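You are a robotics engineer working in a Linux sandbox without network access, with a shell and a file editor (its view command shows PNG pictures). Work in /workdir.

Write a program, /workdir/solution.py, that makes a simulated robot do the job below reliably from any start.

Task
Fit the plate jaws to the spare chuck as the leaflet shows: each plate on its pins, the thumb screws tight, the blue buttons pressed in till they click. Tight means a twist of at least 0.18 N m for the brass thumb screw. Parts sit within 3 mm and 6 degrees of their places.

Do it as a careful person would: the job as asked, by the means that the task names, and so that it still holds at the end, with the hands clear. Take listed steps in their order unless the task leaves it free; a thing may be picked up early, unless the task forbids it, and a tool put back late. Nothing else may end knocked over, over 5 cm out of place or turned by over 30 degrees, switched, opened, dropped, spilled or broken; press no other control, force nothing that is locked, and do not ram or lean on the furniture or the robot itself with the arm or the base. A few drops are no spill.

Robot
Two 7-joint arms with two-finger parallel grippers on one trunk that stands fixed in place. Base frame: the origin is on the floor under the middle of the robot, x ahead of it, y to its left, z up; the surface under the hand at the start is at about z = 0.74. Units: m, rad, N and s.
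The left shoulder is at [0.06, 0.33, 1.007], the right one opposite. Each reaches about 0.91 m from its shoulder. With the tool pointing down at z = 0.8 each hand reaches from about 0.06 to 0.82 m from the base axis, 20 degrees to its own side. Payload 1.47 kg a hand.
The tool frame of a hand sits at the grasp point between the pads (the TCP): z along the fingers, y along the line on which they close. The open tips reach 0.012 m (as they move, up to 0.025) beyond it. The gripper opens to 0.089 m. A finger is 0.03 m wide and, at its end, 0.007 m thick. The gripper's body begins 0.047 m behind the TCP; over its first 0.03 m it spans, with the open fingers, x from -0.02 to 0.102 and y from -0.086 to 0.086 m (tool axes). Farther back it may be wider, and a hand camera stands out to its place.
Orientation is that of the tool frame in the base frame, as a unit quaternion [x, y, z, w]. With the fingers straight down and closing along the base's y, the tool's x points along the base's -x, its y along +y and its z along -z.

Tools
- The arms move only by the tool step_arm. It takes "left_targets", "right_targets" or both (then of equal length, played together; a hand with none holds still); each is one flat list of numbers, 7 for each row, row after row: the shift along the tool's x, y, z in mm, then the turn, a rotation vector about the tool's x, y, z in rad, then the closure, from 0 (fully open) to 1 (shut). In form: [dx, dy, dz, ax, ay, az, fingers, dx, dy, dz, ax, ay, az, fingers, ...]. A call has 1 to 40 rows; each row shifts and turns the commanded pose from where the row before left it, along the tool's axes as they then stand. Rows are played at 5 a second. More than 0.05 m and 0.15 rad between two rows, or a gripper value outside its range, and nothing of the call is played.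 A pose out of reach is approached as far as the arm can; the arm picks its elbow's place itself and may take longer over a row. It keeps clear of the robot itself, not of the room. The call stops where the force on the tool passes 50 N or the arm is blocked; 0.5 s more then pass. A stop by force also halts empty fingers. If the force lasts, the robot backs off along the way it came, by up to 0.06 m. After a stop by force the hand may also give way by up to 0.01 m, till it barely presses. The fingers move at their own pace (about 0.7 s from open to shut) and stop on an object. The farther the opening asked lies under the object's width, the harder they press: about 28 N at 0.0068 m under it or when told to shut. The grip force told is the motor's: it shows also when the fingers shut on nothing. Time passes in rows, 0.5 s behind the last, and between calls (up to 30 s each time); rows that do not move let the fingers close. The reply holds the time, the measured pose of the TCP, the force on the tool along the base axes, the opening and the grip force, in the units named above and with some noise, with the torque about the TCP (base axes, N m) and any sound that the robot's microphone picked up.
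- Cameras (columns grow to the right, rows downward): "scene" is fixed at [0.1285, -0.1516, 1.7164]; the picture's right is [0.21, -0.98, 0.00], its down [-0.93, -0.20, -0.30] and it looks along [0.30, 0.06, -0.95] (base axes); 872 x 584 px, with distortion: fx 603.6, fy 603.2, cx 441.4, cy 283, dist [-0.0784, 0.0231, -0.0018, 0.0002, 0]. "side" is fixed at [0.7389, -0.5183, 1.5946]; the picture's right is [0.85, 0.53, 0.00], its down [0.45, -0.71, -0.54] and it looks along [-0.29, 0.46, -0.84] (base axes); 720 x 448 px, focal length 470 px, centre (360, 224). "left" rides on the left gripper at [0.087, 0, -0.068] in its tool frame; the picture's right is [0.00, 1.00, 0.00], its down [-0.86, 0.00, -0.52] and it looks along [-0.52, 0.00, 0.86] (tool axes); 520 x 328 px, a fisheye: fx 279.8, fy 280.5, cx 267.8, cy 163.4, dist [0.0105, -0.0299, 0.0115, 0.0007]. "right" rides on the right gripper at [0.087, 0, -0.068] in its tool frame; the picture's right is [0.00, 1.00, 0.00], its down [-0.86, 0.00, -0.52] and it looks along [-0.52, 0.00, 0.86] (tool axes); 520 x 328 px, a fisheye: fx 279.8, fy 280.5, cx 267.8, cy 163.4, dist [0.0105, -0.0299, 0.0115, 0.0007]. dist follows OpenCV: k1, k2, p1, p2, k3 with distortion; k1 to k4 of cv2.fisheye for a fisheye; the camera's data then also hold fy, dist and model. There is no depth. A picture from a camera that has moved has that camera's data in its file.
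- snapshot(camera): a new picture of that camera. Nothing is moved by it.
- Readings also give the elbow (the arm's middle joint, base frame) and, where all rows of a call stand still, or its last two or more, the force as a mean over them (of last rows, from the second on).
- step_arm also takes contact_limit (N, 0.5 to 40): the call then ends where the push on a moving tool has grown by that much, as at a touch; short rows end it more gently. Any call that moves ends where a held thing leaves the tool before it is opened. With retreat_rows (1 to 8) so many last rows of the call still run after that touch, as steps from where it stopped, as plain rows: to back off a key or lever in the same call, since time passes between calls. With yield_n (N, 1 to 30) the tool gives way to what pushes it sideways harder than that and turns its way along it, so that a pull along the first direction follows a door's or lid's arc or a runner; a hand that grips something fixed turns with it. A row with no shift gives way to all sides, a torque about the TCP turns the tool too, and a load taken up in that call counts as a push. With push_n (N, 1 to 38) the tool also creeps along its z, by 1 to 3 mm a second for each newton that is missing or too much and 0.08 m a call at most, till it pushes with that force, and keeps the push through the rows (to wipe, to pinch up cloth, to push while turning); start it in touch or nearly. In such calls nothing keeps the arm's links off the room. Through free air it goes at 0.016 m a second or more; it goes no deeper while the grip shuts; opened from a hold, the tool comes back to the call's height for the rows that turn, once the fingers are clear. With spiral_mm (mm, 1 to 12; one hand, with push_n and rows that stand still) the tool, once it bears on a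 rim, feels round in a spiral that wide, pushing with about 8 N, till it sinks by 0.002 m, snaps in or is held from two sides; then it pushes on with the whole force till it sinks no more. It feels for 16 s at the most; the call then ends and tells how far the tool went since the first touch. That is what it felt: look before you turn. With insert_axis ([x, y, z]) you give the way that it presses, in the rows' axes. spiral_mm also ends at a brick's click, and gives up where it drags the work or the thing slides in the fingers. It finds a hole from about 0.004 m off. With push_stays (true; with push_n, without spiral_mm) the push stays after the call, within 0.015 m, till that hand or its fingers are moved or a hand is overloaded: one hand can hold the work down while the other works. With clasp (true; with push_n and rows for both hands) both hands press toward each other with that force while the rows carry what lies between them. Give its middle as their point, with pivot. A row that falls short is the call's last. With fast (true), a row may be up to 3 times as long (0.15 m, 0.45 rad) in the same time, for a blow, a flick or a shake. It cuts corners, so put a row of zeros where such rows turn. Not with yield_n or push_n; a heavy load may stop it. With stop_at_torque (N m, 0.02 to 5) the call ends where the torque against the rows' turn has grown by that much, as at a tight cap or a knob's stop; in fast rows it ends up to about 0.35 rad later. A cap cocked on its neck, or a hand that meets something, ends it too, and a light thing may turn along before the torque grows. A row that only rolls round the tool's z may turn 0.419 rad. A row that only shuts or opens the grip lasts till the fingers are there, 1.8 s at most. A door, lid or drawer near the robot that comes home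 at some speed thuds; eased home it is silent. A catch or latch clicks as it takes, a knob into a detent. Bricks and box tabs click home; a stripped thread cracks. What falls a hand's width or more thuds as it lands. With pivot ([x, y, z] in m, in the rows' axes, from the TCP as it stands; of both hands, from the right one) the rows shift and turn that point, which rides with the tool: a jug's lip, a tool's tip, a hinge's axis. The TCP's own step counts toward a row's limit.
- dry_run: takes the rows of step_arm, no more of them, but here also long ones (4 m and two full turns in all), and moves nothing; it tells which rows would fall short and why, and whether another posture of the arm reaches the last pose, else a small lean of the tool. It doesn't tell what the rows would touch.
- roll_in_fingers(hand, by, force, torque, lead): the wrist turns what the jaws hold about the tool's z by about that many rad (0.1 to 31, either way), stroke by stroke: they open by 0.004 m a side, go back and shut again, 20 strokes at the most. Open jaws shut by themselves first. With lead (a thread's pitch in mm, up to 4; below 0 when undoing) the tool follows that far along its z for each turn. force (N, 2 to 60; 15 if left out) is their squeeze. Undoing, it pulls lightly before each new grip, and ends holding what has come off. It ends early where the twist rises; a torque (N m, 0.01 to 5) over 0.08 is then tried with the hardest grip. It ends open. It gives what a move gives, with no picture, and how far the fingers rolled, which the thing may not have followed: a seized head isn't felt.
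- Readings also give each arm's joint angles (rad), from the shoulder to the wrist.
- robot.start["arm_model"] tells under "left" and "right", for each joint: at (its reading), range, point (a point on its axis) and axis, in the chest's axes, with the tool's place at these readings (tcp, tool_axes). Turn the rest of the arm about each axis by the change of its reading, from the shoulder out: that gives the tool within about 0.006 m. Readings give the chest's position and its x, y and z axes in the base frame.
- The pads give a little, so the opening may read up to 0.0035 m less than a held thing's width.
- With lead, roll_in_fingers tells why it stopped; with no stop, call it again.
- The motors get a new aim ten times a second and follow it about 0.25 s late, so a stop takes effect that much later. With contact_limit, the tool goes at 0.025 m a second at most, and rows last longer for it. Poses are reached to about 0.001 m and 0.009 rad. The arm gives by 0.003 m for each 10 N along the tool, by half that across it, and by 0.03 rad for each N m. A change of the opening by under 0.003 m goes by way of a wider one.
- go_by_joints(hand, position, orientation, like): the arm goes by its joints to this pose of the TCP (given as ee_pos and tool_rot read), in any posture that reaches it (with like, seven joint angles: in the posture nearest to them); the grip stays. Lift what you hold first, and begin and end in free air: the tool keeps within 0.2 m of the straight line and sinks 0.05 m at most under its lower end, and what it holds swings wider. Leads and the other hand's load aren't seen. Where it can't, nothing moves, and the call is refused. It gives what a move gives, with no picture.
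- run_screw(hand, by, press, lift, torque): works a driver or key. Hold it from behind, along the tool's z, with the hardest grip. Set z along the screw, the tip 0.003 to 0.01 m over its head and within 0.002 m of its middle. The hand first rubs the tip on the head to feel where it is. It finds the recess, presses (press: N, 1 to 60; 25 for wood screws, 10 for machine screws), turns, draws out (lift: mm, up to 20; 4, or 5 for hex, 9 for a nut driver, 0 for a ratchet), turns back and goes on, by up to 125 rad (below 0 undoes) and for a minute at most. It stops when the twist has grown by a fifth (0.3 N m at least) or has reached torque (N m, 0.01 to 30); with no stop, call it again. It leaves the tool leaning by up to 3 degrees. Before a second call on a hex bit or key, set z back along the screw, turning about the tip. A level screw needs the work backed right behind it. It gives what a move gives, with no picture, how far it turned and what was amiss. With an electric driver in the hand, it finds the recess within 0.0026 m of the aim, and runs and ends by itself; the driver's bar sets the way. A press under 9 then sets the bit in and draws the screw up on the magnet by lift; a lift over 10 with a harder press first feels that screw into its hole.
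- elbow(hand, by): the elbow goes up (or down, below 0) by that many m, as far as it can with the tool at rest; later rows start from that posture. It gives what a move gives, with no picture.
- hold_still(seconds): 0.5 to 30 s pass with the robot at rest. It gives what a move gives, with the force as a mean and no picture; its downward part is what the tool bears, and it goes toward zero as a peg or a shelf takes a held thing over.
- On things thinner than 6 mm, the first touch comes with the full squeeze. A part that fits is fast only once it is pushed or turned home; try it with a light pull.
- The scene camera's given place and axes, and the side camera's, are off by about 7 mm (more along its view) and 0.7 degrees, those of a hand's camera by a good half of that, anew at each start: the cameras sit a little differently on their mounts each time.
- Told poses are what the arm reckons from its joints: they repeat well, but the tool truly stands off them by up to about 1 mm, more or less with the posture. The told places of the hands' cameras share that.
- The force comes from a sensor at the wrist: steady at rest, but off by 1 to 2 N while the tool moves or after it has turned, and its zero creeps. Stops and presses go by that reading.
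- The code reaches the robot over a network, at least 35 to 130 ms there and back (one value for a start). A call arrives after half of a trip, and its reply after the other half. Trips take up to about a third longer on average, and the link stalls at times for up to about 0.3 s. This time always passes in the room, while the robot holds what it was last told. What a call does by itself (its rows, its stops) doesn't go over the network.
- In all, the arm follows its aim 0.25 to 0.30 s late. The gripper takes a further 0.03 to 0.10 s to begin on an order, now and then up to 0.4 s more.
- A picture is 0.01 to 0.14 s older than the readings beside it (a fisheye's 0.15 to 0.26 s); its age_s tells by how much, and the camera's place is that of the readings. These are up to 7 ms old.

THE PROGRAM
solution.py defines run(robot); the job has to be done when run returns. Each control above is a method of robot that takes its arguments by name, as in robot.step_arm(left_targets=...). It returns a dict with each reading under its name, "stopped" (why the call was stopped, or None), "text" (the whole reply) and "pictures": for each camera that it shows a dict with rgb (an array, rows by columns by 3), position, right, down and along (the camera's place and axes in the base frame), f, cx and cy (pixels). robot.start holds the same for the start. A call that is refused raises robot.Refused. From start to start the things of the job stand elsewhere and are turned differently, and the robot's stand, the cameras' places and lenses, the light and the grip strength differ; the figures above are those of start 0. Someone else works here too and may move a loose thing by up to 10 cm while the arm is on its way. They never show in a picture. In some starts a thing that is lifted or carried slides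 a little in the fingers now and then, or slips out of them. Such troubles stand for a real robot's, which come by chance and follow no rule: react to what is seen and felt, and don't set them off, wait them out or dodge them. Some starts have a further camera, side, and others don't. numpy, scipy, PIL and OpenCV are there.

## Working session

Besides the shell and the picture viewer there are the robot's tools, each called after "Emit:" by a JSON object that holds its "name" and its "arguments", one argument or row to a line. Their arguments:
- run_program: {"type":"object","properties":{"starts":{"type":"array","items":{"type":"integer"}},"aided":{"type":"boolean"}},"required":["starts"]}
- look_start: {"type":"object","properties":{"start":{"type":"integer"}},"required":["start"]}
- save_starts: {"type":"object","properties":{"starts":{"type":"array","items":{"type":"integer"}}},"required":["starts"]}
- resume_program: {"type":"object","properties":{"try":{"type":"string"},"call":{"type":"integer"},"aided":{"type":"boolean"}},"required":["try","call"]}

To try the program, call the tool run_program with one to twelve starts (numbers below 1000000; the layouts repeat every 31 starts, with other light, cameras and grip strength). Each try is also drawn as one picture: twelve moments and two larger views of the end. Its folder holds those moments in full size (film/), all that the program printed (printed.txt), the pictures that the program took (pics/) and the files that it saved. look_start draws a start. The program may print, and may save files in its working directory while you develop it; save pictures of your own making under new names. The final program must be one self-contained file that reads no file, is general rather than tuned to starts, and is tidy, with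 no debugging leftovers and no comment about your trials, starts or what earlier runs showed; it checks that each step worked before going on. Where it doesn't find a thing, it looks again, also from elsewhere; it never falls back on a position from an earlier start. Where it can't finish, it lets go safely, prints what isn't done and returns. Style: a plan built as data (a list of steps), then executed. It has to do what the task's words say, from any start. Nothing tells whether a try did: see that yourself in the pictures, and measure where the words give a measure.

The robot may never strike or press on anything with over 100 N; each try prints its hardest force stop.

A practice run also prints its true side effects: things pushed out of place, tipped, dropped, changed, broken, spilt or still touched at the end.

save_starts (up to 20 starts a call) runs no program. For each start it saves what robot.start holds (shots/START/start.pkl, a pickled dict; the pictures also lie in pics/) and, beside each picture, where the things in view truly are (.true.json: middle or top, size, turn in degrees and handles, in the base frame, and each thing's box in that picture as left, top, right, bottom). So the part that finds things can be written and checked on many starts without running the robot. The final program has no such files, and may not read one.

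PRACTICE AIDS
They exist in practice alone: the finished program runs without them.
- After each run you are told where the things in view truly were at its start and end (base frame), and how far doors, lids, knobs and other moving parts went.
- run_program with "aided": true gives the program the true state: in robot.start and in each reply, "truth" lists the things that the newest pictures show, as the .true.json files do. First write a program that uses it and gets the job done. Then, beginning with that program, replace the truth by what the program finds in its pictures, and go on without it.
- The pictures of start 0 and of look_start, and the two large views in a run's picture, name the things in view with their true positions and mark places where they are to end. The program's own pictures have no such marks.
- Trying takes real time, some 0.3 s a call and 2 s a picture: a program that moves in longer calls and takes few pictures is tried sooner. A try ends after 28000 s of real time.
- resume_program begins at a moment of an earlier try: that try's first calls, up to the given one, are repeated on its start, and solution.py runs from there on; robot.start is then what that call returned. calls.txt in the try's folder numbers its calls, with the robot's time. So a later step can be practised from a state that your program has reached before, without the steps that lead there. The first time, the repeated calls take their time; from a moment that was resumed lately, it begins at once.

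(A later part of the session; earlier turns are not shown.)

```bash
cd /workdir && cat src/c_arm.py src/d_terrain.py
```

```text
# ---------------------------------------------------------------- the arms

SHOULDER_BERTH = 0.21


class Chain:
    """The kinematics of one arm, in the base frame."""

    def __init__(self, start, side):
        model, chest = start["arm_model"][side], np.array(start["chest position"])
        self.at, self.limits = np.array(model["at"]), np.array(model["range"])
        self.points, self.axes = np.array(model["point"]) + chest, unit(np.array(model["axis"]))
        self.tool = pose(model["tcp"] + chest, Rotation.from_matrix(np.transpose(model["tool_axes"])).as_matrix())
        self.sense = self.axes[0, 2]

    def forward(self, q):
        T, points, axes = np.eye(4), [], []
        for point, axis, angle in zip(self.points, self.axes, q - self.at):
            points.append(apply(T, point))
            axes.append(T[:3, :3] @ axis)
            R = turn(axis * angle)
            T = T @ pose(point - R @ point, R)
        return T @ self.tool, np.array(points), np.array(axes)

    def bearing(self, p):
        return np.arctan2(p[1] - self.points[0, 1], p[0] - self.points[0, 0])

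    def posture(self, T):
        """Joint angles for this pose with the elbow up, or None if they come near a limit."""
        bearing = self.bearing(T[:3, 3])
        q = np.array([self.sense * bearing, 0.2, 0, 1.9, 0, 1.1, self.sense * wrap(bearing - hand_yaw(T[:3, :3]))])
        free = [0, 1, 3, 4, 5, 6]
        for _ in range(18):
            now, points, axes = self.forward(q)
            miss = np.r_[T[:3, 3] - now[:3, 3], 0.3 * cv2.Rodrigues(T[:3, :3] @ now[:3, :3].T)[0][:, 0]]
            if np.linalg.norm(miss) < 0.5 * MM:
                easy = 0.65 < q[3] < 2.95 and abs(q[4]) < 1.7 and 0.25 < q[5] < 2.6 and abs(q[6]) < 2.7
                return q if easy and abs(q[1]) < 1.8 else None
            J = np.vstack([np.cross(axes, now[:3, 3] - points).T, 0.3 * axes.T])[:, free]
            step = np.linalg.solve(J.T @ J + 1e-4 * np.eye(6), J.T @ miss)
            q[free] += step * min(1, 0.4 / np.abs(step).max())
        return None


class Arm:
    """One arm with its hand and camera; takes and gives poses in the board frame."""

    def __init__(self, robot, side):
        self.robot, self.side = robot, side
        self.chain = Chain(robot.start, side)
        self.board = pose([0.5, 0, TABLE_HEIGHT])
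        self.closure = 0.0
        self.reply = robot.start
        self.aim = self.measured()
        picture = robot.start["pictures"][side]
        self.told_mount = inverse(self.chain.tool) @ pose(picture["position"], camera_axes(picture))
        self.mount = self.told_mount
        self.wood = np.zeros(2)
        self.postures, self.failed = {}, []

    def reading(self, name):
        return np.array(self.reply[f"{self.side}_{name}"])

    def measured(self):
        return pose(self.reading("ee_pos"), Rotation.from_quat(self.reading("tool_rot")).as_matrix())

    @property
    def pose(self):
        return inverse(self.board) @ self.measured()

    @property
    def gap(self):
        return float(self.reading("finger_gap"))

    @property
    def force(self):
        return self.board[:3, :3].T @ self.reading("ft_force")

    def heard(self, sound):
        return sound in str(self.reply.get("heard", ""))

    def bearing(self, p):
        """The direction from the shoulder to a place."""
        return self.chain.bearing(apply(self.board, p)) - np.arctan2(self.board[1, 0], self.board[0, 0])

    def posture(self, T):
        """The joint angles for about this pose, or None."""
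        T = self.board @ T
        key = tuple(np.round(T[:3] / [0.04, 0.04, 0.04, 20 * MM]).ravel())
        if key not in self.postures:
            self.postures[key] = self.chain.posture(T)
        return self.postures[key]

    def reaches(self, T):
        return self.posture(T) is not None

    def eased(self, T, nearest=-1.0):
        """The pose through which the hand comes to this one: not steep, not stretched, and with x no less than nearest."""
        out = (T[:3, 3] - apply(inverse(self.board), self.chain.points[0])) * [1, 1, 0]
        eased = shifted(upright(T) if -T[2, 2] < np.cos(35 * DEG) else T, -unit(out) * max(np.linalg.norm(out) - 0.62, 0))
        eased[0, 3] = max(eased[0, 3], nearest)
        return eased if self.reaches(eased) else T

    def can_work_at(self, T, terrain):
        """Whether the hand can come down to this pose, with the wrist and the forearm clear of the terrain."""
        twist = wrap(hand_yaw(T) - self.bearing(T[:3, 3]))
        if abs(twist) > 2.7 or not (self.reaches(T) and self.reaches(shifted(T, 70 * MM * UP))):
            return False
        forearm = np.linspace(*self.chain.forward(self.posture(T))[1][3:5], 6)
        ball = unit(np.array([[0, 0, -1], *np.c_[circle(8), -np.ones(8)], *np.c_[circle(8), np.zeros(8)]])) * 58 * MM
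        return (np.linalg.norm(forearm - self.chain.points[0] * [1, -1, 1], axis=1).min() > SHOULDER_BERTH
                and terrain.room(apply(inverse(self.board), forearm)[:, None] + ball).min() > 5 * MM)

    def distrust(self, poses):
        """For each pose, how many poses like it have failed."""
        return sum((np.linalg.norm(poses[..., :3, 3] - T[:3, 3], axis=-1) < 25 * MM)
                   & (np.sum(poses[..., :3, :3] * T[:3, :3], axis=(-1, -2)) > 1 + 2 * np.cos(18 * DEG)) for T in self.failed)

    def take(self, reply, kept=False):
        """Note a reply. Unless the aim is known to be kept, the tool's pose is the new aim."""
        self.reply = reply
        if reply["stopped"] or not kept:
            self.aim = self.measured()
        return reply

    def play(self, steps=(), rest=1, **options):
        """Send one row for each step: a base frame pose for the tool, or a closure for the fingers."""
        steps = list(steps) + [None] * rest
        for first in range(0, len(steps), 40):
            aim, closure, rows = self.aim, self.closure, []
            for step in steps[first:first + 40]:
                last, aim = aim, step if np.ndim(step) else aim
                closure = step if np.isscalar(step) else closure
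                change = inverse(last) @ aim
                rows += [*change[:3, 3] / MM, *turn_vector(change[:3, :3]), closure]
            reply = self.robot.step_arm(**{f"{self.side}_targets": [float(x) for x in rows]}, **options)
            self.aim, self.closure = aim, closure
            if self.take(reply, kept="push_n" not in options)["stopped"]:
                break
        return self.reply

    def way(self, start, goal, stride):
        """Poses along a straight line; the hand turns the way round that its last joint allows."""
        ends = []
        for T in (start, goal):
            bearing, yaw = self.chain.bearing(T[:3, 3]), hand_yaw(T[:3, :3])
            ends.append((bearing - wrap(bearing - yaw), turn(-yaw * UP) @ T[:3, :3]))
        (yaw0, lean0), (yaw1, lean1) = ends
        lean, shift = turn_vector(lean0.T @ lean1), goal[:3, 3] - start[:3, 3]
        count = max(np.linalg.norm(shift) / stride, np.hypot(yaw1 - yaw0, np.linalg.norm(lean)) / 0.13, 1)
        return [pose(start[:3, 3] + s * shift, turn((yaw0 + s * (yaw1 - yaw0)) * UP) @ lean0 @ turn(s * lean))
                for s in np.linspace(0, 1, int(np.ceil(count - 0.02)) + 1)[1:]]

    def aims(self, goals, stride):
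        aims = [self.aim]
        for goal in goals:
            if not np.allclose(aims[-1], self.board @ goal):
                aims += self.way(aims[-1], self.board @ goal, stride)
        return aims[1:]

    def move(self, *goals, stride=40 * MM, **options):
        return self.play(self.aims(goals, stride), **options)

    def glide(self, goals, stride):
        """Move through free air; gives whether the tool arrived. What it misses its aim by corrects the later moves."""
        if self.move(*goals, stride=stride)["stopped"]:
            raise Trouble(f"the {self.side} arm was {self.reply['stopped']}")
        off = inverse(self.aim) @ self.measured()
        miss = max(np.linalg.norm(off[:3, 3]) / MM, np.linalg.norm(turn_vector(off[:3, :3])) / (0.6 * DEG))
        share = 1.0 if miss > 1.4 else 0.5
        self.aim = self.aim @ pose(share * off[:3, 3], turn(share * turn_vector(off[:3, :3])))
        return miss < 5

    def fly(self, *goals, stride=40 * MM):
        if not (self.glide(goals, stride) or self.glide(goals[-1:], stride)):
            self.failed.append(goals[-1])
            raise Trouble(f"the {self.side} arm falls short of a pose")

    def feel(self, goal, force, stride=5 * MM):
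        """Move slowly until the tool is there or meets this force; gives how far it still is from there."""
        self.move(goal, stride=stride, contact_limit=force)
        return np.linalg.norm(self.pose[:3, 3] - goal[:3, 3])

    def swing(self, goal):
        """Go to a pose in free air by the joints, which also puts the elbow back up."""
        T = self.board @ goal
        q = self.chain.posture(T)
        if q is None:
            raise Trouble(f"the {self.side} arm cannot reach a pose")
        self.take(self.robot.go_by_joints(hand=self.side, position=T[:3, 3].tolist(), like=q.tolist(),
                                          orientation=Rotation.from_matrix(T[:3, :3]).as_quat().tolist()))

    @property
    def stray(self):
        """How far the upper arm has turned away from the posture with the elbow up."""
        return abs(self.reading("joint angles")[2])

    def set_gap(self, gap, now=True):
        self.closure = closure_for(gap)
        if now:
            self.play()

    def view_of(self, picture):
        axes = camera_axes(picture) @ self.told_mount[:3, :3].T
        tool = inverse(self.board) @ pose(self.reading("ee_pos"), axes)
        view = View(picture, tool @ self.mount, tool)
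        view.gap, view.wood = self.gap, self.wood
        return view

    def look(self):
        return self.view_of(self.robot.snapshot(camera=self.side)["pictures"][self.side])

    def looking_at(self, target, yaw, tilt, distance):
        """Tool pose that puts the target in the middle of the picture."""
        R = hand_turn(yaw, tilt)
        return pose(target - R @ apply(self.told_mount, [0, 0, distance]), R)

    def calibrate(self, views):
        """Fit the camera's seat on the hand and the board's pose to the holes in several views."""
        for view in views:
            score, found = find_pattern(view, KIT_HOLES, turned=2, moved=40 * MM)
            if score >= 5:
                view.camera = inverse(found) @ view.camera
        for within, least in ((7 * MM, 2), (4 * MM, 2), (3 * MM, 3), (1.5 * MM, 3)):
            matches = [view.match(KIT_HOLES, within) for view in views]
            if sum(len(kept) >= 4 for kept, _ in matches) < least:
                raise Trouble(f"the {self.side} camera shows too few holes")

            def tools(x):
                return [shifted(inverse(nudge(x[6:12])) @ view.tool, own * MM)
                        for view, own in zip(views, x[12:].reshape(-1, 3))]

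            def misses(x):
                mount = self.mount @ nudge(x[:6])
                return np.concatenate([(view.project(KIT_HOLES[kept, :3], tool @ mount) - pixels).ravel()
                                       for view, tool, (kept, pixels) in zip(views, tools(x), matches)]
                                      + [x[:6] * 0.01, x[9:11] * 0.2, x[12:] * 0.4,
                                         [0.5 * (x[8] + (self.board[2, 3] - TABLE_HEIGHT) / MM)]])

            x = least_squares(misses, np.zeros(12 + 3 * len(views)), loss="soft_l1", f_scale=0.3).x
            self.mount, self.board = self.mount @ nudge(x[:6]), self.board @ nudge(x[6:12])
            for view, tool in zip(views, tools(x)):
                view.tool, view.camera = inverse(nudge(x[6:12])) @ view.tool, tool @ self.mount
        self.wood = np.median(np.hstack([wood_hues(view) for view in views]), axis=1) + self.wood
        for view in views:
            view.tool, view.wood = view.camera @ inverse(self.mount), self.wood


def closure_for(gap):
    return float(np.clip(1 - gap / FULL_GAP, 0, 1))


def camera_axes(picture):
    return Rotation.from_matrix(np.transpose([picture["right"], picture["down"], picture["along"]])).as_matrix()


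# ---------------------------------------------------------------- what stands on the table

class Terrain:
    """The height of whatever stands on the table, on a grid of 1 mm; all counts as solid down to the table."""
    CORNER, SHAPE = (-0.36, -0.62), (900, 1240)
    MARGINS = in_mm(1, 2, 3, 5, 8)

    def __init__(self, heights=None):
        self.heights = np.zeros(self.SHAPE, np.float32) if heights is None else heights.copy()
        self.holes = RACK_HOLES
        self.grown = None

    @classmethod
    def cells(cls, points):
        return np.stack([np.clip((points[..., k] - cls.CORNER[k]) / MM + 0.5, 0, cls.SHAPE[k] - 1).astype(np.int32)
                         for k in (0, 1)], axis=-1)

    def height(self, points):
        cells = self.cells(points)
        return self.heights[cells[..., 0], cells[..., 1]]

    def add(self, points, top=None):
        """Stand a solid on the table: the hull of these points, as high as the highest."""
        cells = self.cells(points)
        (x0, y0), (x1, y1) = cells.min(axis=0), cells.max(axis=0) + 1
        mask = np.zeros((x1 - x0, y1 - y0), np.uint8)
        cv2.fillConvexPoly(mask, cv2.convexHull((cells - [x0, y0])[:, ::-1].astype(np.int32)), 1)
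        area = self.heights[x0:x1, y0:y1]
        np.maximum(area, mask * (points[:, 2].max() if top is None else top), out=area)
        self.grown = None

    def lift(self, heights):
        np.maximum(self.heights, heights, out=self.heights, casting="unsafe")
        self.grown = None

    def add_part(self, part):
        for rings in part.slices():
            for pair in zip(rings, rings[1:]):
                self.add(np.vstack(pair))

    def add_plate(self, plate, berth=0.0):
        outline = apply(plate, PLATE_OUTLINE)
        for strip in np.array_split(outline[np.argsort(outline[:, 2])], 1 + int(np.ptp(outline[:, 2]) / (4 * MM))):
            higher = outline[outline[:, 2] >= strip[0, 2]]
            self.add((higher[:, None, :2] + circle(8) * berth).reshape(-1, 2), strip[-1, 2])

    def add_chuck(self, chuck, jaws=JAWS):
        self.add(chuck[:2, 3] + circle(32) * CHUCK_RADIUS, CHUCK_TOP)
        for seat in (seat_of(chuck, jaw) for jaw in jaws):
            self.add(apply(seat, JAW_OUTLINE), JAW_TOP)
            for pin in holes_of(seat)[1:3]:
                self.add(pin[:2] + circle(8) * pin[3], JAW_TOP + PIN_HEIGHT)

    def overhangs(self, points):
        """Whether a jaw or a plate on it would stop these low points on their way straight up."""
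        return points[:, 2].min() < CHUCK_TOP - 10 * MM and self.height(points[:, None, :2] + circle(8) * 3 * MM).max() > 70 * MM

    def room(self, points):
        """The widest margin that each point keeps sideways, and a part of it upwards; 0 if none."""
        if self.grown is None:
            discs = [cv2.getStructuringElement(cv2.MORPH_ELLIPSE, (2 * round(margin / MM) + 1,) * 2) for margin in self.MARGINS]
            self.grown = [cv2.dilate(self.heights, disc).ravel() + np.float32(0.4 * (margin + MM))
                          for disc, margin in zip(discs, self.MARGINS)]
        cells = self.cells(points)
        cells, z = cells[..., 0] * self.SHAPE[1] + cells[..., 1], points[..., 2]
        room = np.full(z.shape, self.MARGINS[-1])
        near = z <= self.grown[-1][cells]
        cells, z = cells[near], z[near]
        room[near] = np.r_[0, self.MARGINS][sum(z > grown[cells] for grown in self.grown)]
        return room

    def clearance(self, poses, points):
        """For each pose of the hand, the widest margin that all these points of it keep."""
        poses, points = poses.astype(np.float32), np.c_[points, np.ones(len(points))].astype(np.float32)
        return np.concatenate([self.room(np.moveaxis(some[:, :3] @ points.T, 1, 2)).min(axis=1)
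                               for some in np.array_split(poses, 1 + len(poses) * len(points) // 50000)])


def bare_board():
    """The board with its racks; beyond the table's near edge a slope keeps the hands off the robot's stand."""
    terrain = Terrain()
    terrain.lift(0.8 * (TABLE_EDGE - 20 * MM - Terrain.CORNER[0] - np.arange(Terrain.SHAPE[0]) * MM)[:, None])
    for x0, x1, y0, y1, top in BLOCKS:
        terrain.add(np.array([[x, y, top] for x, y in product((x0, x1), (y0, y1))]))
    return terrain


def add_cloths(terrain, views):
    """Add the cores of large coloured things round the board, as far up as all views agree on them."""
    step, masks = 3, []
    xs, ys = (corner + np.arange(0, size, step) * MM for corner, size in zip(Terrain.CORNER, Terrain.SHAPE))
    grid = np.stack(np.meshgrid(xs, ys, indexing="ij"), axis=-1)
    beside = (terrain.height(grid) == 0) & (grid[..., 0] > TABLE_EDGE) & (np.abs(grid[..., 1]) > 0.27)
    for view in views:
        yellow, red = view.hues()
        masks.append(((np.abs(red + 0.12) > 0.3) | (yellow < -0.6)).astype(np.float32))
    for z in np.arange(4, 41, 6) * MM:
        points, seen, plain = np.c_[grid[beside], np.full(beside.sum(), z)], 0, 0
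        for view, mask in zip(views, masks):
            pixels = view.project(points)
            shown = view.inside(pixels) & (sample(view.fingers(), pixels) == 0)
            shown &= np.linalg.norm(points[:, :2] - view.eye[:2], axis=1) < view.eye[2]
            seen, plain = seen + shown, plain + shown * (1 - sample(mask, pixels))
        solid = np.zeros(beside.shape, np.uint8)
        solid[beside] = (seen > 0) & (plain < 0.5 + 0.1 * seen)
        solid = cv2.erode(solid, cv2.getStructuringElement(cv2.MORPH_ELLIPSE, (9, 9)))
        for outline in cv2.findContours(solid, cv2.RETR_EXTERNAL, cv2.CHAIN_APPROX_SIMPLE)[0]:
            corners = grid[outline[:, 0, 1], outline[:, 0, 0]]
            terrain.add((corners[:, None] + circle(8) * 6 * MM).reshape(-1, 2), max(z, 20 * MM) + 2 * MM)


def add_leaflet(terrain, views):
    """Add the leaning leaflet: it lies in the plane where the views of its coloured drawings meet."""
    eyes, rays, labels = [], [], []
    for index, view in enumerate(views):
        for label, kind in enumerate((SCREW, BUTTON)):
            _, _, stats, centres = cv2.connectedComponentsWithStats((view.tint(kind) > 0.35).astype(np.uint8))
            own = view.ray(centres[1:][(stats[1:, 4] >= 6) & (stats[1:, 4] < 250)])
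            eyes += [view.eye] * len(own)
            rays += list(own)
            labels += [(index, label)] * len(own)
    eyes, rays, labels = np.array(eyes), np.array(rays), np.array(labels)

    def meetings(foot, slope, within):
        normal = np.array([1, -slope, -LEAFLET_LEAN])
        points = eyes + rays * ((foot - eyes @ normal) / np.maximum(rays @ normal, 0.05))[:, None]
        kept = np.flatnonzero((points[:, 2] > 40 * MM) & (points[:, 2] < LEAFLET_HEIGHT) & (rays @ normal > 0.05))
        pairs = kept[cKDTree(np.c_[points[kept], labels[kept, 1]]).query_pairs(within, output_type="ndarray")]
        pairs = pairs[labels[pairs[:, 0], 0] != labels[pairs[:, 1], 0]]
        return points, pairs

    def score(plane):
        points, pairs = meetings(*plane, 4 * MM)
        return np.sum(1 - np.linalg.norm(points[pairs[:, 0]] - points[pairs[:, 1]], axis=1) / (4 * MM))

    best = max(product(np.arange(0.17, 0.36, 0.005), np.arange(-0.3, 0.31, 0.03)), key=score)
    best = max(product(best[0] + np.arange(-4, 5) * MM, best[1] + np.arange(-3, 4) * 0.01), key=score)
    (foot, slope), ends = (BLOCKS[0, 1] + 20 * MM, 0), (-1, 1)
    if score(best) > 40:
        (foot, slope), (points, pairs) = best, meetings(*best, 2.5 * MM)
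        drawings = points[np.unique(pairs)]
        first = np.quantile(drawings[:, 1] + slope * (drawings[:, 0] - foot), 0.02) - 29 * MM
        ends = (first, first + LEAFLET_WIDTH)
    x, y = np.indices(Terrain.SHAPE) * MM + np.reshape(Terrain.CORNER, (2, 1, 1))
    along = y + slope * (x - foot)
    terrain.lift(np.clip((x - foot - slope * y + 3 * MM) / LEAFLET_LEAN, 0, LEAFLET_HEIGHT)
                 * ((along > ends[0]) & (along < ends[1])))
```

```bash
cd /workdir && cat src/g_grips.py
```

```text
# ---------------------------------------------------------------- choosing how to hold a part

BENDS = np.arange(-170, 181, 10) * DEG
OFFSETS = np.array([[x, 0, -depth] for x, depth in
                    product(range(-16, 17, 4), (-9.5, -7.7, -5.5, -3.5, -1.5, 0.5, 2, 3.5, 5.5))]) * MM
STEEPEST = 70 * DEG
FINGER_PLAY = 9 * MM


def skin(rings, step):
    """Points on the sides of a body, given the corners of its cross sections."""
    def between(a, b):
        return np.linspace(a, b, int(np.linalg.norm(b - a, axis=-1).max() / step) + 2)

    return np.vstack([between(ring[k - 1], ring[k]) for pair in zip(rings, rings[1:])
                      for ring in between(*pair) for k in range(len(ring))])


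def box_rings(*sections):
    """Cross sections along the tool's z, each given as z, x from, x to and half its width in mm."""
    return np.array([[[x0, -y, z], [x1, -y, z], [x1, y, z], [x0, y, z]] for z, x0, x1, y in sections]) * MM


HAND_BODY = np.vstack([skin(rings, 9 * MM) for rings in (
    box_rings((-43, 0, 0, 54), (-43, -24, 24, 54), (-75, -28, 28, 54), (-100, -39, 39, 48), (-215, -46, 46, 46)),
    box_rings((-80, -35, -35, 20), (-80, -60, -35, 20), (-122, -60, -35, 20)),
    box_rings((-62, 90, 94, 30), (-73, 25, 100, 30), (-86, 25, 106, 30), (-125, 25, 80, 30)))])


@cache
def hand_points(narrow, wide):
    """A few points on the finger tips, and points on the whole hand, as the fingers move between two openings."""
    rings = finger_rings(narrow)
    rings[:, 2:] = finger_rings(wide)[:, 2:]
    face = rings[0].copy()
    face[2:] = rings[0, 1::-1]
    tips, fingers = skin([face, rings[0]], 4 * MM), np.vstack([skin(rings[:4], 4 * MM), skin(rings[3:], 7 * MM)])
    tips, fingers = (np.unique(np.vstack([points, points * [1, -1, 1]]).round(6), axis=0) for points in (tips, fingers))
    return tips[::3], np.vstack([tips, fingers, HAND_BODY])


def way_out(poses):
    """The steepest way out from round a part: square to the line on which the fingers close."""
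    closing = poses[..., :3, 1]
    return unit(UP - closing * closing[..., 2:])


def room_score(margins):
    return np.where(margins > 0, np.interp(margins, Terrain.MARGINS, (-6, -3, -1.5, -0.5, 0)), -np.inf)


@dataclass(eq=False)
class Holds:
    """Ways to pinch a part, in the tool's frame: its axis by bend; its centre and a score by bend and offset."""
    width: float
    axes: np.ndarray
    centres: np.ndarray
    firmness: np.ndarray

    @classmethod
    def pinching(cls, kind, width, axes, along, contacts, doubt=0):
        """The holds at a place along the axis; contacts are the points round it that the pads could touch."""
        reach = tip_reach(width)
        middles = OFFSETS + reach * UP
        touched = middles[:, None] + contacts[:, None]
        inside = np.minimum(PAD_HALF_WIDTH - np.abs(touched[..., 0]), reach - touched[..., 2])
        surfaces = np.array([Part(kind, -along * axis, axis).slices().reshape(-1, 3) for axis in axes])
        too_wide = np.where(np.abs(surfaces[..., 1]) > width / 2 + 0.5 * MM, surfaces[..., 2], np.inf).min(axis=1)
        usable = (inside.max(axis=-1) > 2.5 * MM) & (too_wide[:, None] + OFFSETS[:, 2] > MM)
        firmness = np.where(usable, 8 * np.sqrt(ramp(inside, 0, 4 * MM).mean(axis=-1)) - 8 - doubt, -np.inf)
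        return cls(width, axes, middles - along * axes[:, None], firmness)

    @classmethod
    def only(cls, held, width):
        return cls(width, held.axis[None], held.centre[None, None], np.zeros((1, 1)))

    def poses(self, part):
        """The poses of the hand, by bend, offset and roll about the part's axis."""
        def frames(sides, axes):
            sides, axes = np.broadcast_arrays(sides, axes)
            return np.stack([np.cross(sides, axes), sides, axes], axis=-1)

        level = unit(np.cross(UP, part.axis) + [0, 1e-6, 0])
        rolled = frames(circle(24) @ [level, np.cross(part.axis, level)], part.axis)
        turns = rolled @ np.swapaxes(frames(across(self.axes)[:, 0], self.axes), 1, 2)[:, None, None]
        poses = np.tile(np.eye(4), (*self.firmness.shape, len(rolled), 1, 1))
        poses[..., :3, :3] = turns
        poses[..., :3, 3] = part.centre - (turns @ self.centres[:, :, None, :, None])[..., 0]
        return poses


@cache
def holds_for(kind):
    """A part is held across its head; in tight places also across its shank or by the faces of its head."""
    (t0, t1, radius, _), (s0, s1, thin, _) = kind.sections[0], kind.sections[-1]
    bent, line = np.c_[np.sin(BENDS), 0 * BENDS, np.cos(BENDS)], np.linspace(-0.45, 0.45, 9)[:, None]
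    ring = np.insert(circle(12), 1, 0, axis=1) * 0.85 * radius
    return (Holds.pinching(kind, 2 * radius, bent, 0, bent[:, None] * line * (t1 - t0)),
            Holds.pinching(kind, 2 * thin, bent, (s0 + s1) / 2, bent[:, None] * line * (s1 - s0), 2),
            Holds.pinching(kind, t1 - t0, np.array([[0, 1.0, 0], [0, -1.0, 0]]), 0, np.array([ring, ring]), 1))


class Grips:
    """The scored poses of one hand round a part. The costly checks are made only for those that would be chosen."""

    def __init__(self, arm, terrain, part, holds):
        self.arm, self.terrain, self.poses = arm, terrain, holds.poses(part)
        tips, self.body = hand_points(holds.width, holds.width + FINGER_PLAY)
        tilts, rolls = np.arccos(np.clip(-self.poses[..., 2, 2], -1, 1)), np.abs(self.poses[..., 2, 1])
        twists = wrap(hand_yaw(self.poses) - arm.bearing(part.centre))
        self.ease = -(tilts / (60 * DEG)) ** 2 - (tilts / (55 * DEG)) ** 6 - 3 * rolls - 0.02 * twists ** 2
        self.ease -= 4 * arm.distrust(self.poses)
        self.scores = np.full(tilts.shape, -np.inf)
        some = (tilts < STEEPEST) & (rolls < 0.75) & (self.poses[..., 2, 0] > -0.66) & np.isfinite(holds.firmness)[..., None]
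        self.scores[some] = self.ease[some] + room_score(terrain.clearance(self.poses[some], tips))
        self.checked = set()

    def check(self, bend, offset):
        """Check the best roll for this hold; gives its pose if that had been done before."""
        roll = self.scores[bend, offset].argmax()
        if (bend, roll) in self.checked:
            return self.poses[bend, offset, roll]
        self.checked.add((bend, roll))
        some = np.flatnonzero(np.isfinite(self.scores[bend, :, roll]))
        poses = self.poses[bend, some, roll]
        margins = self.terrain.clearance(poses, self.body)
        for back in in_mm(8, 20, 40) if abs(poses[0, 2, 1]) > 0.02 else ():
            margins = np.minimum(margins, self.terrain.clearance(shifted(poses, back * way_out(poses)), self.body))
        if margins.any() and not self.arm.can_work_at(poses[margins.argmax()], self.terrain):
            margins = 0 * margins
        self.scores[bend, some, roll] = self.ease[bend, some, roll] + room_score(margins)
        return None


def best_hold(values, least, *ends):
    """The hold that scores best with its grips at each end: the score and the poses, or None under the least score."""
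    while True:
        totals = values + sum(grips.scores.max(axis=2) for grips in ends)
        best = np.unravel_index(totals.argmax(), totals.shape)
        if totals[best] <= least:
            return None
        poses = [grips.check(*best) for grips in ends]
        if all(T is not None for T in poses):
            return totals[best], *poses


def set_down(kind, place, axis):
    """A part with this axis just over a flat place."""
    return Part(kind, place + (MM - Part(kind, np.zeros(3), axis).slices()[..., 2].min()) * UP, axis)


@dataclass
class Move:
    risk: float
    arm: Arm
    part: Part
    grip: np.ndarray
    width: float
    target: Part
    rest: Part


class Router:
    """Finds the least risky way for a part to a hole. On the way it may be set down at stops, to be gripped anew."""
    LEAST, EASY, MOST = 3.0, 8.5, 70.0
    # At the racks' edges, where a steep hand has room: x, y and the direction of the part's tip.
    FLAT_PLACES = ((89, -232, 90), (-21, -249, 90), (-73, -249, 90), (-110, -161, 0), (-110, -213, 0), (89, -138, -90))

    def __init__(self, arms, terrain, goal):
        self.arms, self.terrain, self.goal, self.known = arms, terrain, goal, {}
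        kind = goal.kind

        def crowding(place, reach):
            around = place[:2] + np.vstack([circle(32) * r for r in np.arange(0, reach, 3 * MM)])
            return np.mean(terrain.height(around) > place[2] + MM)

        holes = SCREW_RACK if kind is SCREW else RACK_HOLES
        holes = sorted((hole for hole in holes if not crowding(hole, 18 * MM)), key=lambda hole: crowding(hole, 70 * MM))
        stands, beds, tops = [standing(kind, hole, 0.6 * (kind.tip - kind.shoulder)) for hole in holes], [], []
        for x, y, heading in self.FLAT_PLACES:
            place = np.array([x * MM, y * MM, (SCREW_RACK if x > 30 else BUTTON_RACK)[0, 2]])
            tip = turn(heading * DEG * UP)[:, 0]
            if not crowding(place + 8 * MM * tip, 24 * MM):
                bed, top = set_down(kind, place, tip), set_down(kind, place + 5 * MM * tip, UP)
                beds.append((bed, bed, set_down(kind, place - 3 * MM * tip, unit(tip + 0.47 * UP))))
                tops.append((top, top))
        # A stop is the pose in which the part comes to rest, then the poses in which it may be let go.
        self.stops = [(stand, stand) for stand in stands], beds, tops

    def remembered(self, make, *key):
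            self.known[key] = make(*key)

    def move(self, part, target, most):
        """The best single move under this risk; the head's sides and the first arm are preferred."""
        best, bend = None, 21 * DEG if target is self.goal else np.pi
        for holds, arm in product(holds_for(part.kind)[:1 if target.lean < 45 * DEG else None], self.arms):
            values = np.where(holds.axes[:, 2:] >= np.cos(bend), holds.firmness, -np.inf) - self.LEAST
            ends = [self.remembered(Grips, arm, self.terrain, part, holds)] if values.max() > -most else []
            if ends and best_hold(values, -most, *ends):
                found = best_hold(values, -most, *ends, self.remembered(Grips, arm, self.terrain, target, holds))
                if found:
                    best, most = Move(-found[0], arm, part, found[1], holds.width, target, target), -found[0] - 2.5
        return best

    def route(self, part, levels=3, direct=True):
        """The first move of the best way by so many levels of stops, with the risk of the whole way; or None."""
        best = self.move(part, self.goal, self.MOST) if direct else None
        for level, stops in enumerate(self.stops[:levels]):
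            tried = 0
            for rest, *targets in stops:
                if tried == 2 or (best and best.risk < (2 * level + 2) * self.LEAST + 1):
                    break
                onward = self.remembered(self.route, rest, level, level == 0)
                for target in targets[:1 if part.lean < 120 * DEG else 2] if onward else ():
                    move = self.move(part, target, (best.risk - 1 if best else self.MOST) - onward.risk)
                    if move:
                        best = replace(move, risk=move.risk + onward.risk, rest=rest)
                tried += bool(onward and best)
        return best


# ---------------------------------------------------------------- choosing how to hold a plate

def plate_grip(offset, tilt, side):
    """The tool's pose in a plate's frame: the fingers across it, with their lowest corners just over its underside."""
    reach = tip_reach(PLATE_WIDTH) * np.cos(tilt) + PAD_HALF_WIDTH * np.sin(tilt)
    return pose([PLATE_MIDDLE, offset, reach + 2 * MM - PLATE_THICKNESS], hand_turn(side * 90 * DEG, tilt))


PLATE_OPENING = PLATE_WIDTH + FINGER_PLAY
PLATE_GRIPS = np.array([plate_grip(offset, tilt * DEG, side)
                        for tilt, offset, side in product((0, 20, 40), in_mm(0, 10, -10, 20, -20, 30, -30), (1, -1))])
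# The plain grips are good for setting a plate on its pins; the others only get it out of tight places.
PLAIN_GRIPS = PLATE_GRIPS[:6]


def awkwardness(grips):
    return np.abs(grips[..., 1, 3]) / (7 * MM) + 5 * grips[..., 2, 0]


def plate_load(grip):
    return apply(inverse(grip), PLATE_BODY)


def middle_of(plate):
    return apply(plate, [PLATE_MIDDLE, 0, 0])


def slides(plate, arms, terrain, floor):
    """Level shifts of a plate that run into nothing on the floor, the best first; each with whether a grip fits after it."""
    middle = middle_of(plate)
    flat = pose([*middle[:2], BOARD_TOP + PLATE_THICKNESS], turn(np.arctan2(plate[1, 0], plate[0, 0]) * UP))
    grips = flat @ pose([-PLATE_MIDDLE, 0, 2 * MM]) @ PLATE_GRIPS
    unease = 0.3 * awkwardness(PLATE_GRIPS) + 20 * np.array([not any(arm.reaches(T) for arm in arms) for T in grips])
    hands = np.array([apply(T, hand_points(PLATE_WIDTH, PLATE_OPENING)[1][::2]) for T in grips])
    rim = apply(plate, PLATE_OUTLINE - (PLATE_THICKNESS - 2.5 * MM) * UP)
    rim += 2 * MM * unit(middle - rim) * [1, 1, 0]
    rim, found = rim[rim[:, 2] > floor.height(rim)], []
    for heading in np.c_[circle(24), np.zeros(24)]:
        for length in range(4, 101, 4):
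            shift = heading * length * MM
            if np.any(rim[:, 2] < floor.height(rim + shift)) or floor.height(middle + shift - [20 * MM, 0, 0]) < 5 * MM:
                break
            if length % 8 == 4 and length > 4:
                rooms = terrain.room(hands + shift)
                costs = np.sqrt(np.sum(rooms < 5 * MM, axis=1)) + 10 * np.any(rooms < 2 * MM, axis=1) + unease
                found.append((costs.min() + length / 80, shift, costs.min() < 10))
    return [slide[1:] for slide in sorted(found, key=lambda slide: slide[0])]
```

```bash
cd /workdir && cat src/h_bench.py
```

```text
# ---------------------------------------------------------------- the bench

PARKING = {"right": pose([-0.03, -0.39, 0.27], hand_turn(0)), "left": pose([-0.1, 0.45, 0.29], hand_turn(0))}
NO_LOAD = np.zeros((0, 3))

# Sights as x and y of what is looked at, the hand's yaw and tilt, and the camera's distance; in mm and degrees.
SURVEYS = {"right": ((20, -230, 90, 25, 270), (-70, -200, 90, 10, 230), (110, -200, 90, 10, 230), (20, -20, 90, 25, 280),
                     (90, -110, 0, 20, 270), (-60, -110, 0, 20, 270), (100, -10, -90, 10, 260), (-70, -10, -90, 10, 260),
                     (20, -220, -90, 25, 270)),
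           "left": ((10, 200, -90, 25, 280), (0, -40, -90, 20, 250), (0, 0, 0, 15, 280), (0, -70, 90, 0, 260),
                    (0, -30, 90, 10, 210), (10, 160, 90, 20, 280))}
OUTSKIRTS = {"right": ((-70, -360, 90, 20, 280), (150, -340, 90, 20, 280), (170, -180, 0, 35, 290), (-150, -150, 0, 15, 260),
                       (150, -340, -90, 20, 280), (-70, -360, -90, 20, 280)),
             "left": ((-80, 130, 90, 10, 260), (130, 130, 90, 10, 260), (170, 30, 0, 35, 290), (-150, 60, 0, 15, 260),
                      (130, 290, -90, 15, 280), (-80, 290, -90, 15, 280))}


class Bench:
    """What is known of the things on the table, and the looking and travelling over it."""

    def __init__(self, robot):
        self.robot = robot
        self.arms = self.right, self.left = Arm(robot, "right"), Arm(robot, "left")
        self.working = self.right
        self.ground, self.chuck, self.calibrated = bare_board(), np.eye(4), False
        # The loose things, and how many plates, screws and buttons the last search did not find.
        self.parts, self.plates, self.unfound = [], [], np.zeros(3)
        # The jaws that bear a plate, and how deep a part is in each socket that has one.
        self.seated, self.depths = set(), {}

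    # ---- what is known

    def seat(self, jaw):
        return seat_of(self.chuck, jaw)

    def fitted(self, socket, depth=None):
        return standing(socket.kind, holes_of(self.seat(socket.jaw))[socket.index], depth or self.depths[socket])

    def chuck_holes(self):
        """The open holes on top of the chuck, be they in a bare jaw or in its plate."""
        holes = [holes_of(self.seat(jaw))[index] for jaw in JAWS if jaw in self.seated
                 for index in range(len(PLATE_HOLES)) if Socket(jaw, index) not in self.depths]
        holes += [[*self.seat(jaw)[:2, 3], *JAW_HOLES[0, 2:]] for jaw in JAWS if jaw not in self.seated]
        return np.array(holes)

    def terrain(self, without=(), seated=()):
        """The terrain, as if these things were gone and these jaws had plates; unscrewed plates get a wide berth."""
        terrain = Terrain(self.ground.heights)
        terrain.holes = np.vstack([RACK_HOLES, self.chuck_holes()])
        terrain.add_chuck(self.chuck)
        for jaw in self.seated.union(seated):
            terrain.add_plate(self.seat(jaw), 0 if Socket(jaw, 0) in self.depths else 4 * MM)
        for thing in self.plates + self.parts + [self.fitted(socket) for socket in self.depths]:
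            if not any(thing is other for other in without):
                (terrain.add_part if isinstance(thing, Part) else terrain.add_plate)(thing)
        return terrain

    def forget(self, thing):
        self.parts, self.plates = ([other for other in things if other is not thing] for things in (self.parts, self.plates))

    def loose(self, kind):
        return [part for part in self.parts if part.kind is kind]

    def missing(self):
        """How many plates, screws and buttons are not accounted for."""
        return np.maximum([len(JAWS) - len(self.plates) - len(self.seated),
                           *(kind.count - sum(thing.kind is kind for thing in (*self.parts, *self.depths))
                             for kind in (SCREW, BUTTON))], 0)

    # ---- travelling

    def hands(self):
        return self.arms if self.working is self.right else self.arms[::-1]

    def travel(self, arm, goal, load=NO_LOAD):
        """Bring a hand to a pose, with the other one out of its way."""
        if arm is not self.working:
            self.travel(self.working, PARKING[self.working.side])
            self.working = arm
        if arm.stray > 0.6 and not len(load):
            self.straighten(arm)
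        self.go_over(arm, goal, load)
        if arm.stray > 1.0 and not len(load):
            self.straighten(arm)
            self.go_over(arm, goal)

    def go_over(self, arm, goal, load=NO_LOAD, down=True):
        """Go up, over and down, at the lowest level where the hand and its load clear everything; a load stays over the table."""
        terrain, start, nearest = self.terrain(), arm.pose, TABLE_EDGE + 80 * MM if len(load) else -1.0
        terrain.lift(50 * MM)
        gaps = sorted(round(gap, 3) for gap in (arm.gap, arm.gap if len(load) else (1 - arm.closure) * FULL_GAP))
        body = np.vstack([hand_points(*gaps)[1], load])
        for level in np.arange(min(start[2, 3], goal[2, 3]), 0.42, 12 * MM):
            first, last = (shifted(T, max(level - T[2, 3], 0) * UP) for T in (start, goal))
            corners = [first, arm.eased(first, nearest), arm.eased(last, nearest), last]
            poses = [T for a, b in zip(corners, corners[1:]) for T in arm.way(arm.board @ a, arm.board @ b, 9 * MM)]
            if terrain.clearance(shifted(inverse(arm.board) @ poses, -10 * MM * UP), body).min() > 5 * MM:
                return arm.fly(*corners, goal if down else last, stride=(30 if len(load) else 42) * MM)
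        raise Trouble(f"the {arm.side} hand has no free way")

    def straighten(self, arm):
        """Turning the hand makes the elbow stray; swing it back up, high enough for the hand's swerve."""
        high = shifted(arm.pose, max(0.15 + 0.06 * arm.stray - arm.pose[2, 3], 0) * UP)
        if arm.reaches(arm.eased(high)):
            arm.move(high, arm.eased(high))
            with suppress(self.robot.Refused):
                arm.swing(arm.eased(high))

    # ---- looking

    def look_over(self, arm, sights):
        """Yield a view for each of these sights that the hand has room for."""
        terrain = self.terrain()
        arm.set_gap(FULL_GAP, now=False)
        for x, y, yaw, tilt, distance in sights:
            T = arm.looking_at(np.array([x, y, 25]) * MM, yaw * DEG, tilt * DEG, distance * MM)
            lowered = shifted(T, -15 * MM * UP)[None]
            if arm.reaches(T) and terrain.clearance(lowered, hand_points(FULL_GAP, FULL_GAP)[1])[0] > 5 * MM:
                self.travel(arm, T)
                yield arm.look()

    def find_the_board(self):
        """Find the board roughly, in the first picture or else from places over the table."""
        arm = self.right
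        view = arm.view_of(self.robot.start["pictures"]["right"])
        for each in self.arms:
            each.swing(PARKING[each.side])
        for x, y in ((-0.05, -0.3), (-0.05, -0.15), (-0.17, -0.3), (0.05, -0.3), (-0.05, -0.4), (-0.05, 0.0), (None, None)):
            score, found = find_pattern(view, KIT_HOLES, turned=40, moved=0.5)
            if score >= 7:
                self.left.board = self.right.board = arm.board @ found
                return
            if x is not None:
                arm.fly(pose([x, y, 0.29], hand_turn(0, 25 * DEG)))
                view = arm.look()
        raise Trouble("the board is not to be seen")

    def survey(self):
        """Calibrate both hands' cameras on the kit's holes, and find all things."""
        views = []
        for arm in self.arms:
            arm.board = self.right.board
            own = list(self.look_over(arm, SURVEYS[arm.side]))
            arm.calibrate(own)
            views += own
        self.calibrated = True
        add_cloths(self.ground, views)
        add_leaflet(self.ground, views)
        self.take_stock(views)
        self.search(views=views)

    def take_stock(self, views):
        """Forget the loose things that these views show to be gone, and note those that they show anew."""
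        for plate in find_plates(views, self.ground):
            if all(np.linalg.norm(plate[:3, 3] - self.seat(jaw)[:3, 3]) > 10 * MM for jaw in self.seated):
                if plate[2, 2] > np.cos(3 * DEG):
                    plate = pose(plate[:3, 3], turn(np.arctan2(plate[1, 0], plate[0, 0]) * UP))
                self.plates = [plate] + [old for old in self.plates if np.linalg.norm(old[:3, 3] - plate[:3, 3]) > 30 * MM]
        del self.plates[len(JAWS) - len(self.seated):]
        for part in self.parts:
            near = [view for view in views if np.linalg.norm(view.eye - part.centre) < 0.3]
            near = showing(near, part, self.terrain([part]))
            if len(near) > 1 and not any(borne_out([view], part, 4 * MM) for view in near):
                self.forget(part)
        ground = self.terrain(without=self.parts)
        places = places_over(ground, (TABLE_EDGE - 15 * MM, -0.48), (0.32, 0.42))
        for kind in (SCREW, BUTTON):
            known = self.loose(kind) + [self.fitted(socket) for socket in self.depths if socket.kind is kind]
            self.parts[:0] = find_parts(views, kind, ground, places, known)

    def search(self, near=None, views=()):
        """Look for missing things: first round a place, then all over the board, then farther out.

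        A search round a place is for what has just gone missing, not for what the last search could not find either.
        """
        rounds = [(arm, sights[arm.side]) for sights in (SURVEYS, OUTSKIRTS)[bool(views):] for arm in self.arms]
        if near is not None:
            x, y = np.clip(near[:2] / MM, (-150, -340), (170, 280))
            rounds[:0] = [(self.working, [(x, y, yaw, 12, 240) for yaw in (90, 0, -90)]),
                          (self.working, [(x, y, yaw, 30, 290) for yaw in (-120, -45, 45, 120)])]
        views = list(views)
        for arm, sights in rounds:
            if np.all(self.missing() <= (0 if near is None else self.unfound)):
                break
            for view in self.look_over(arm, sights):
                register(view, np.vstack([RACK_HOLES, self.chuck_holes()]))
                views.append(view)
            if len(views) > 1:
                self.take_stock(views[-15:])
        self.unfound = self.missing()

    def locate_chuck(self, view, turned=4, moved=8 * MM):
        """The chuck stands loose on the board: bring its pose up to date by the holes that a view shows."""
        holes = self.chuck_holes()
        _, change = find_pattern(view, holes, turned, moved)
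        if change is None:
            return
        kept, pixels = view.match(holes_of(change, holes), 3 * MM)
        if len(kept) >= (3 if moved < 10 * MM else 4):
            def misses(x):
                return (view.project(apply(level_nudge(x) @ change, holes[kept, :3])) - pixels).ravel()

            fit = least_squares(misses, np.zeros(3), loss="soft_l1")
            if np.quantile(np.abs(fit.fun), 0.7) < 1.5:
                self.chuck = level_nudge(fit.x) @ change @ self.chuck

    def sits_well(self, view, jaw):
        """Whether a plate shows on a jaw's pins; until it is screwed down it may hang a little over the jaw's end."""
        register(view, self.chuck_holes())
        seen = fit_plate([view], self.seat(jaw))
        if seen is None:
            return False
        off = inverse(self.seat(jaw)) @ seen
        return np.linalg.norm(off[:3, 3]) < 3.3 * MM and np.all(np.abs(turn_vector(off[:3, :3]) / DEG - [0, 3.3, 0]) < (3, 6.5, 3))

    def inspect(self):
        """Look down on the chuck; a plate or part that no view shows in its place no longer counts as fitted."""
        jaws, sockets = {jaw for jaw in self.seated if Socket(jaw, 0) not in self.depths}, set(self.depths)
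        x, y = self.chuck[:2, 3] / MM
        for arm in self.hands():
            for view in self.look_over(arm, [(x, y, yaw, 20, 250) for yaw in (0, 70, -70)]):
                self.locate_chuck(view, turned=30, moved=0.11)
                jaws = {jaw for jaw in jaws if not self.sits_well(view, jaw)}
                sockets = {socket for socket in sockets if not borne_out([view], self.fitted(socket))}
                if not jaws and not sockets:
                    return True
        self.seated -= jaws
        self.depths = {socket: depth for socket, depth in self.depths.items() if socket not in sockets}
        return False
```

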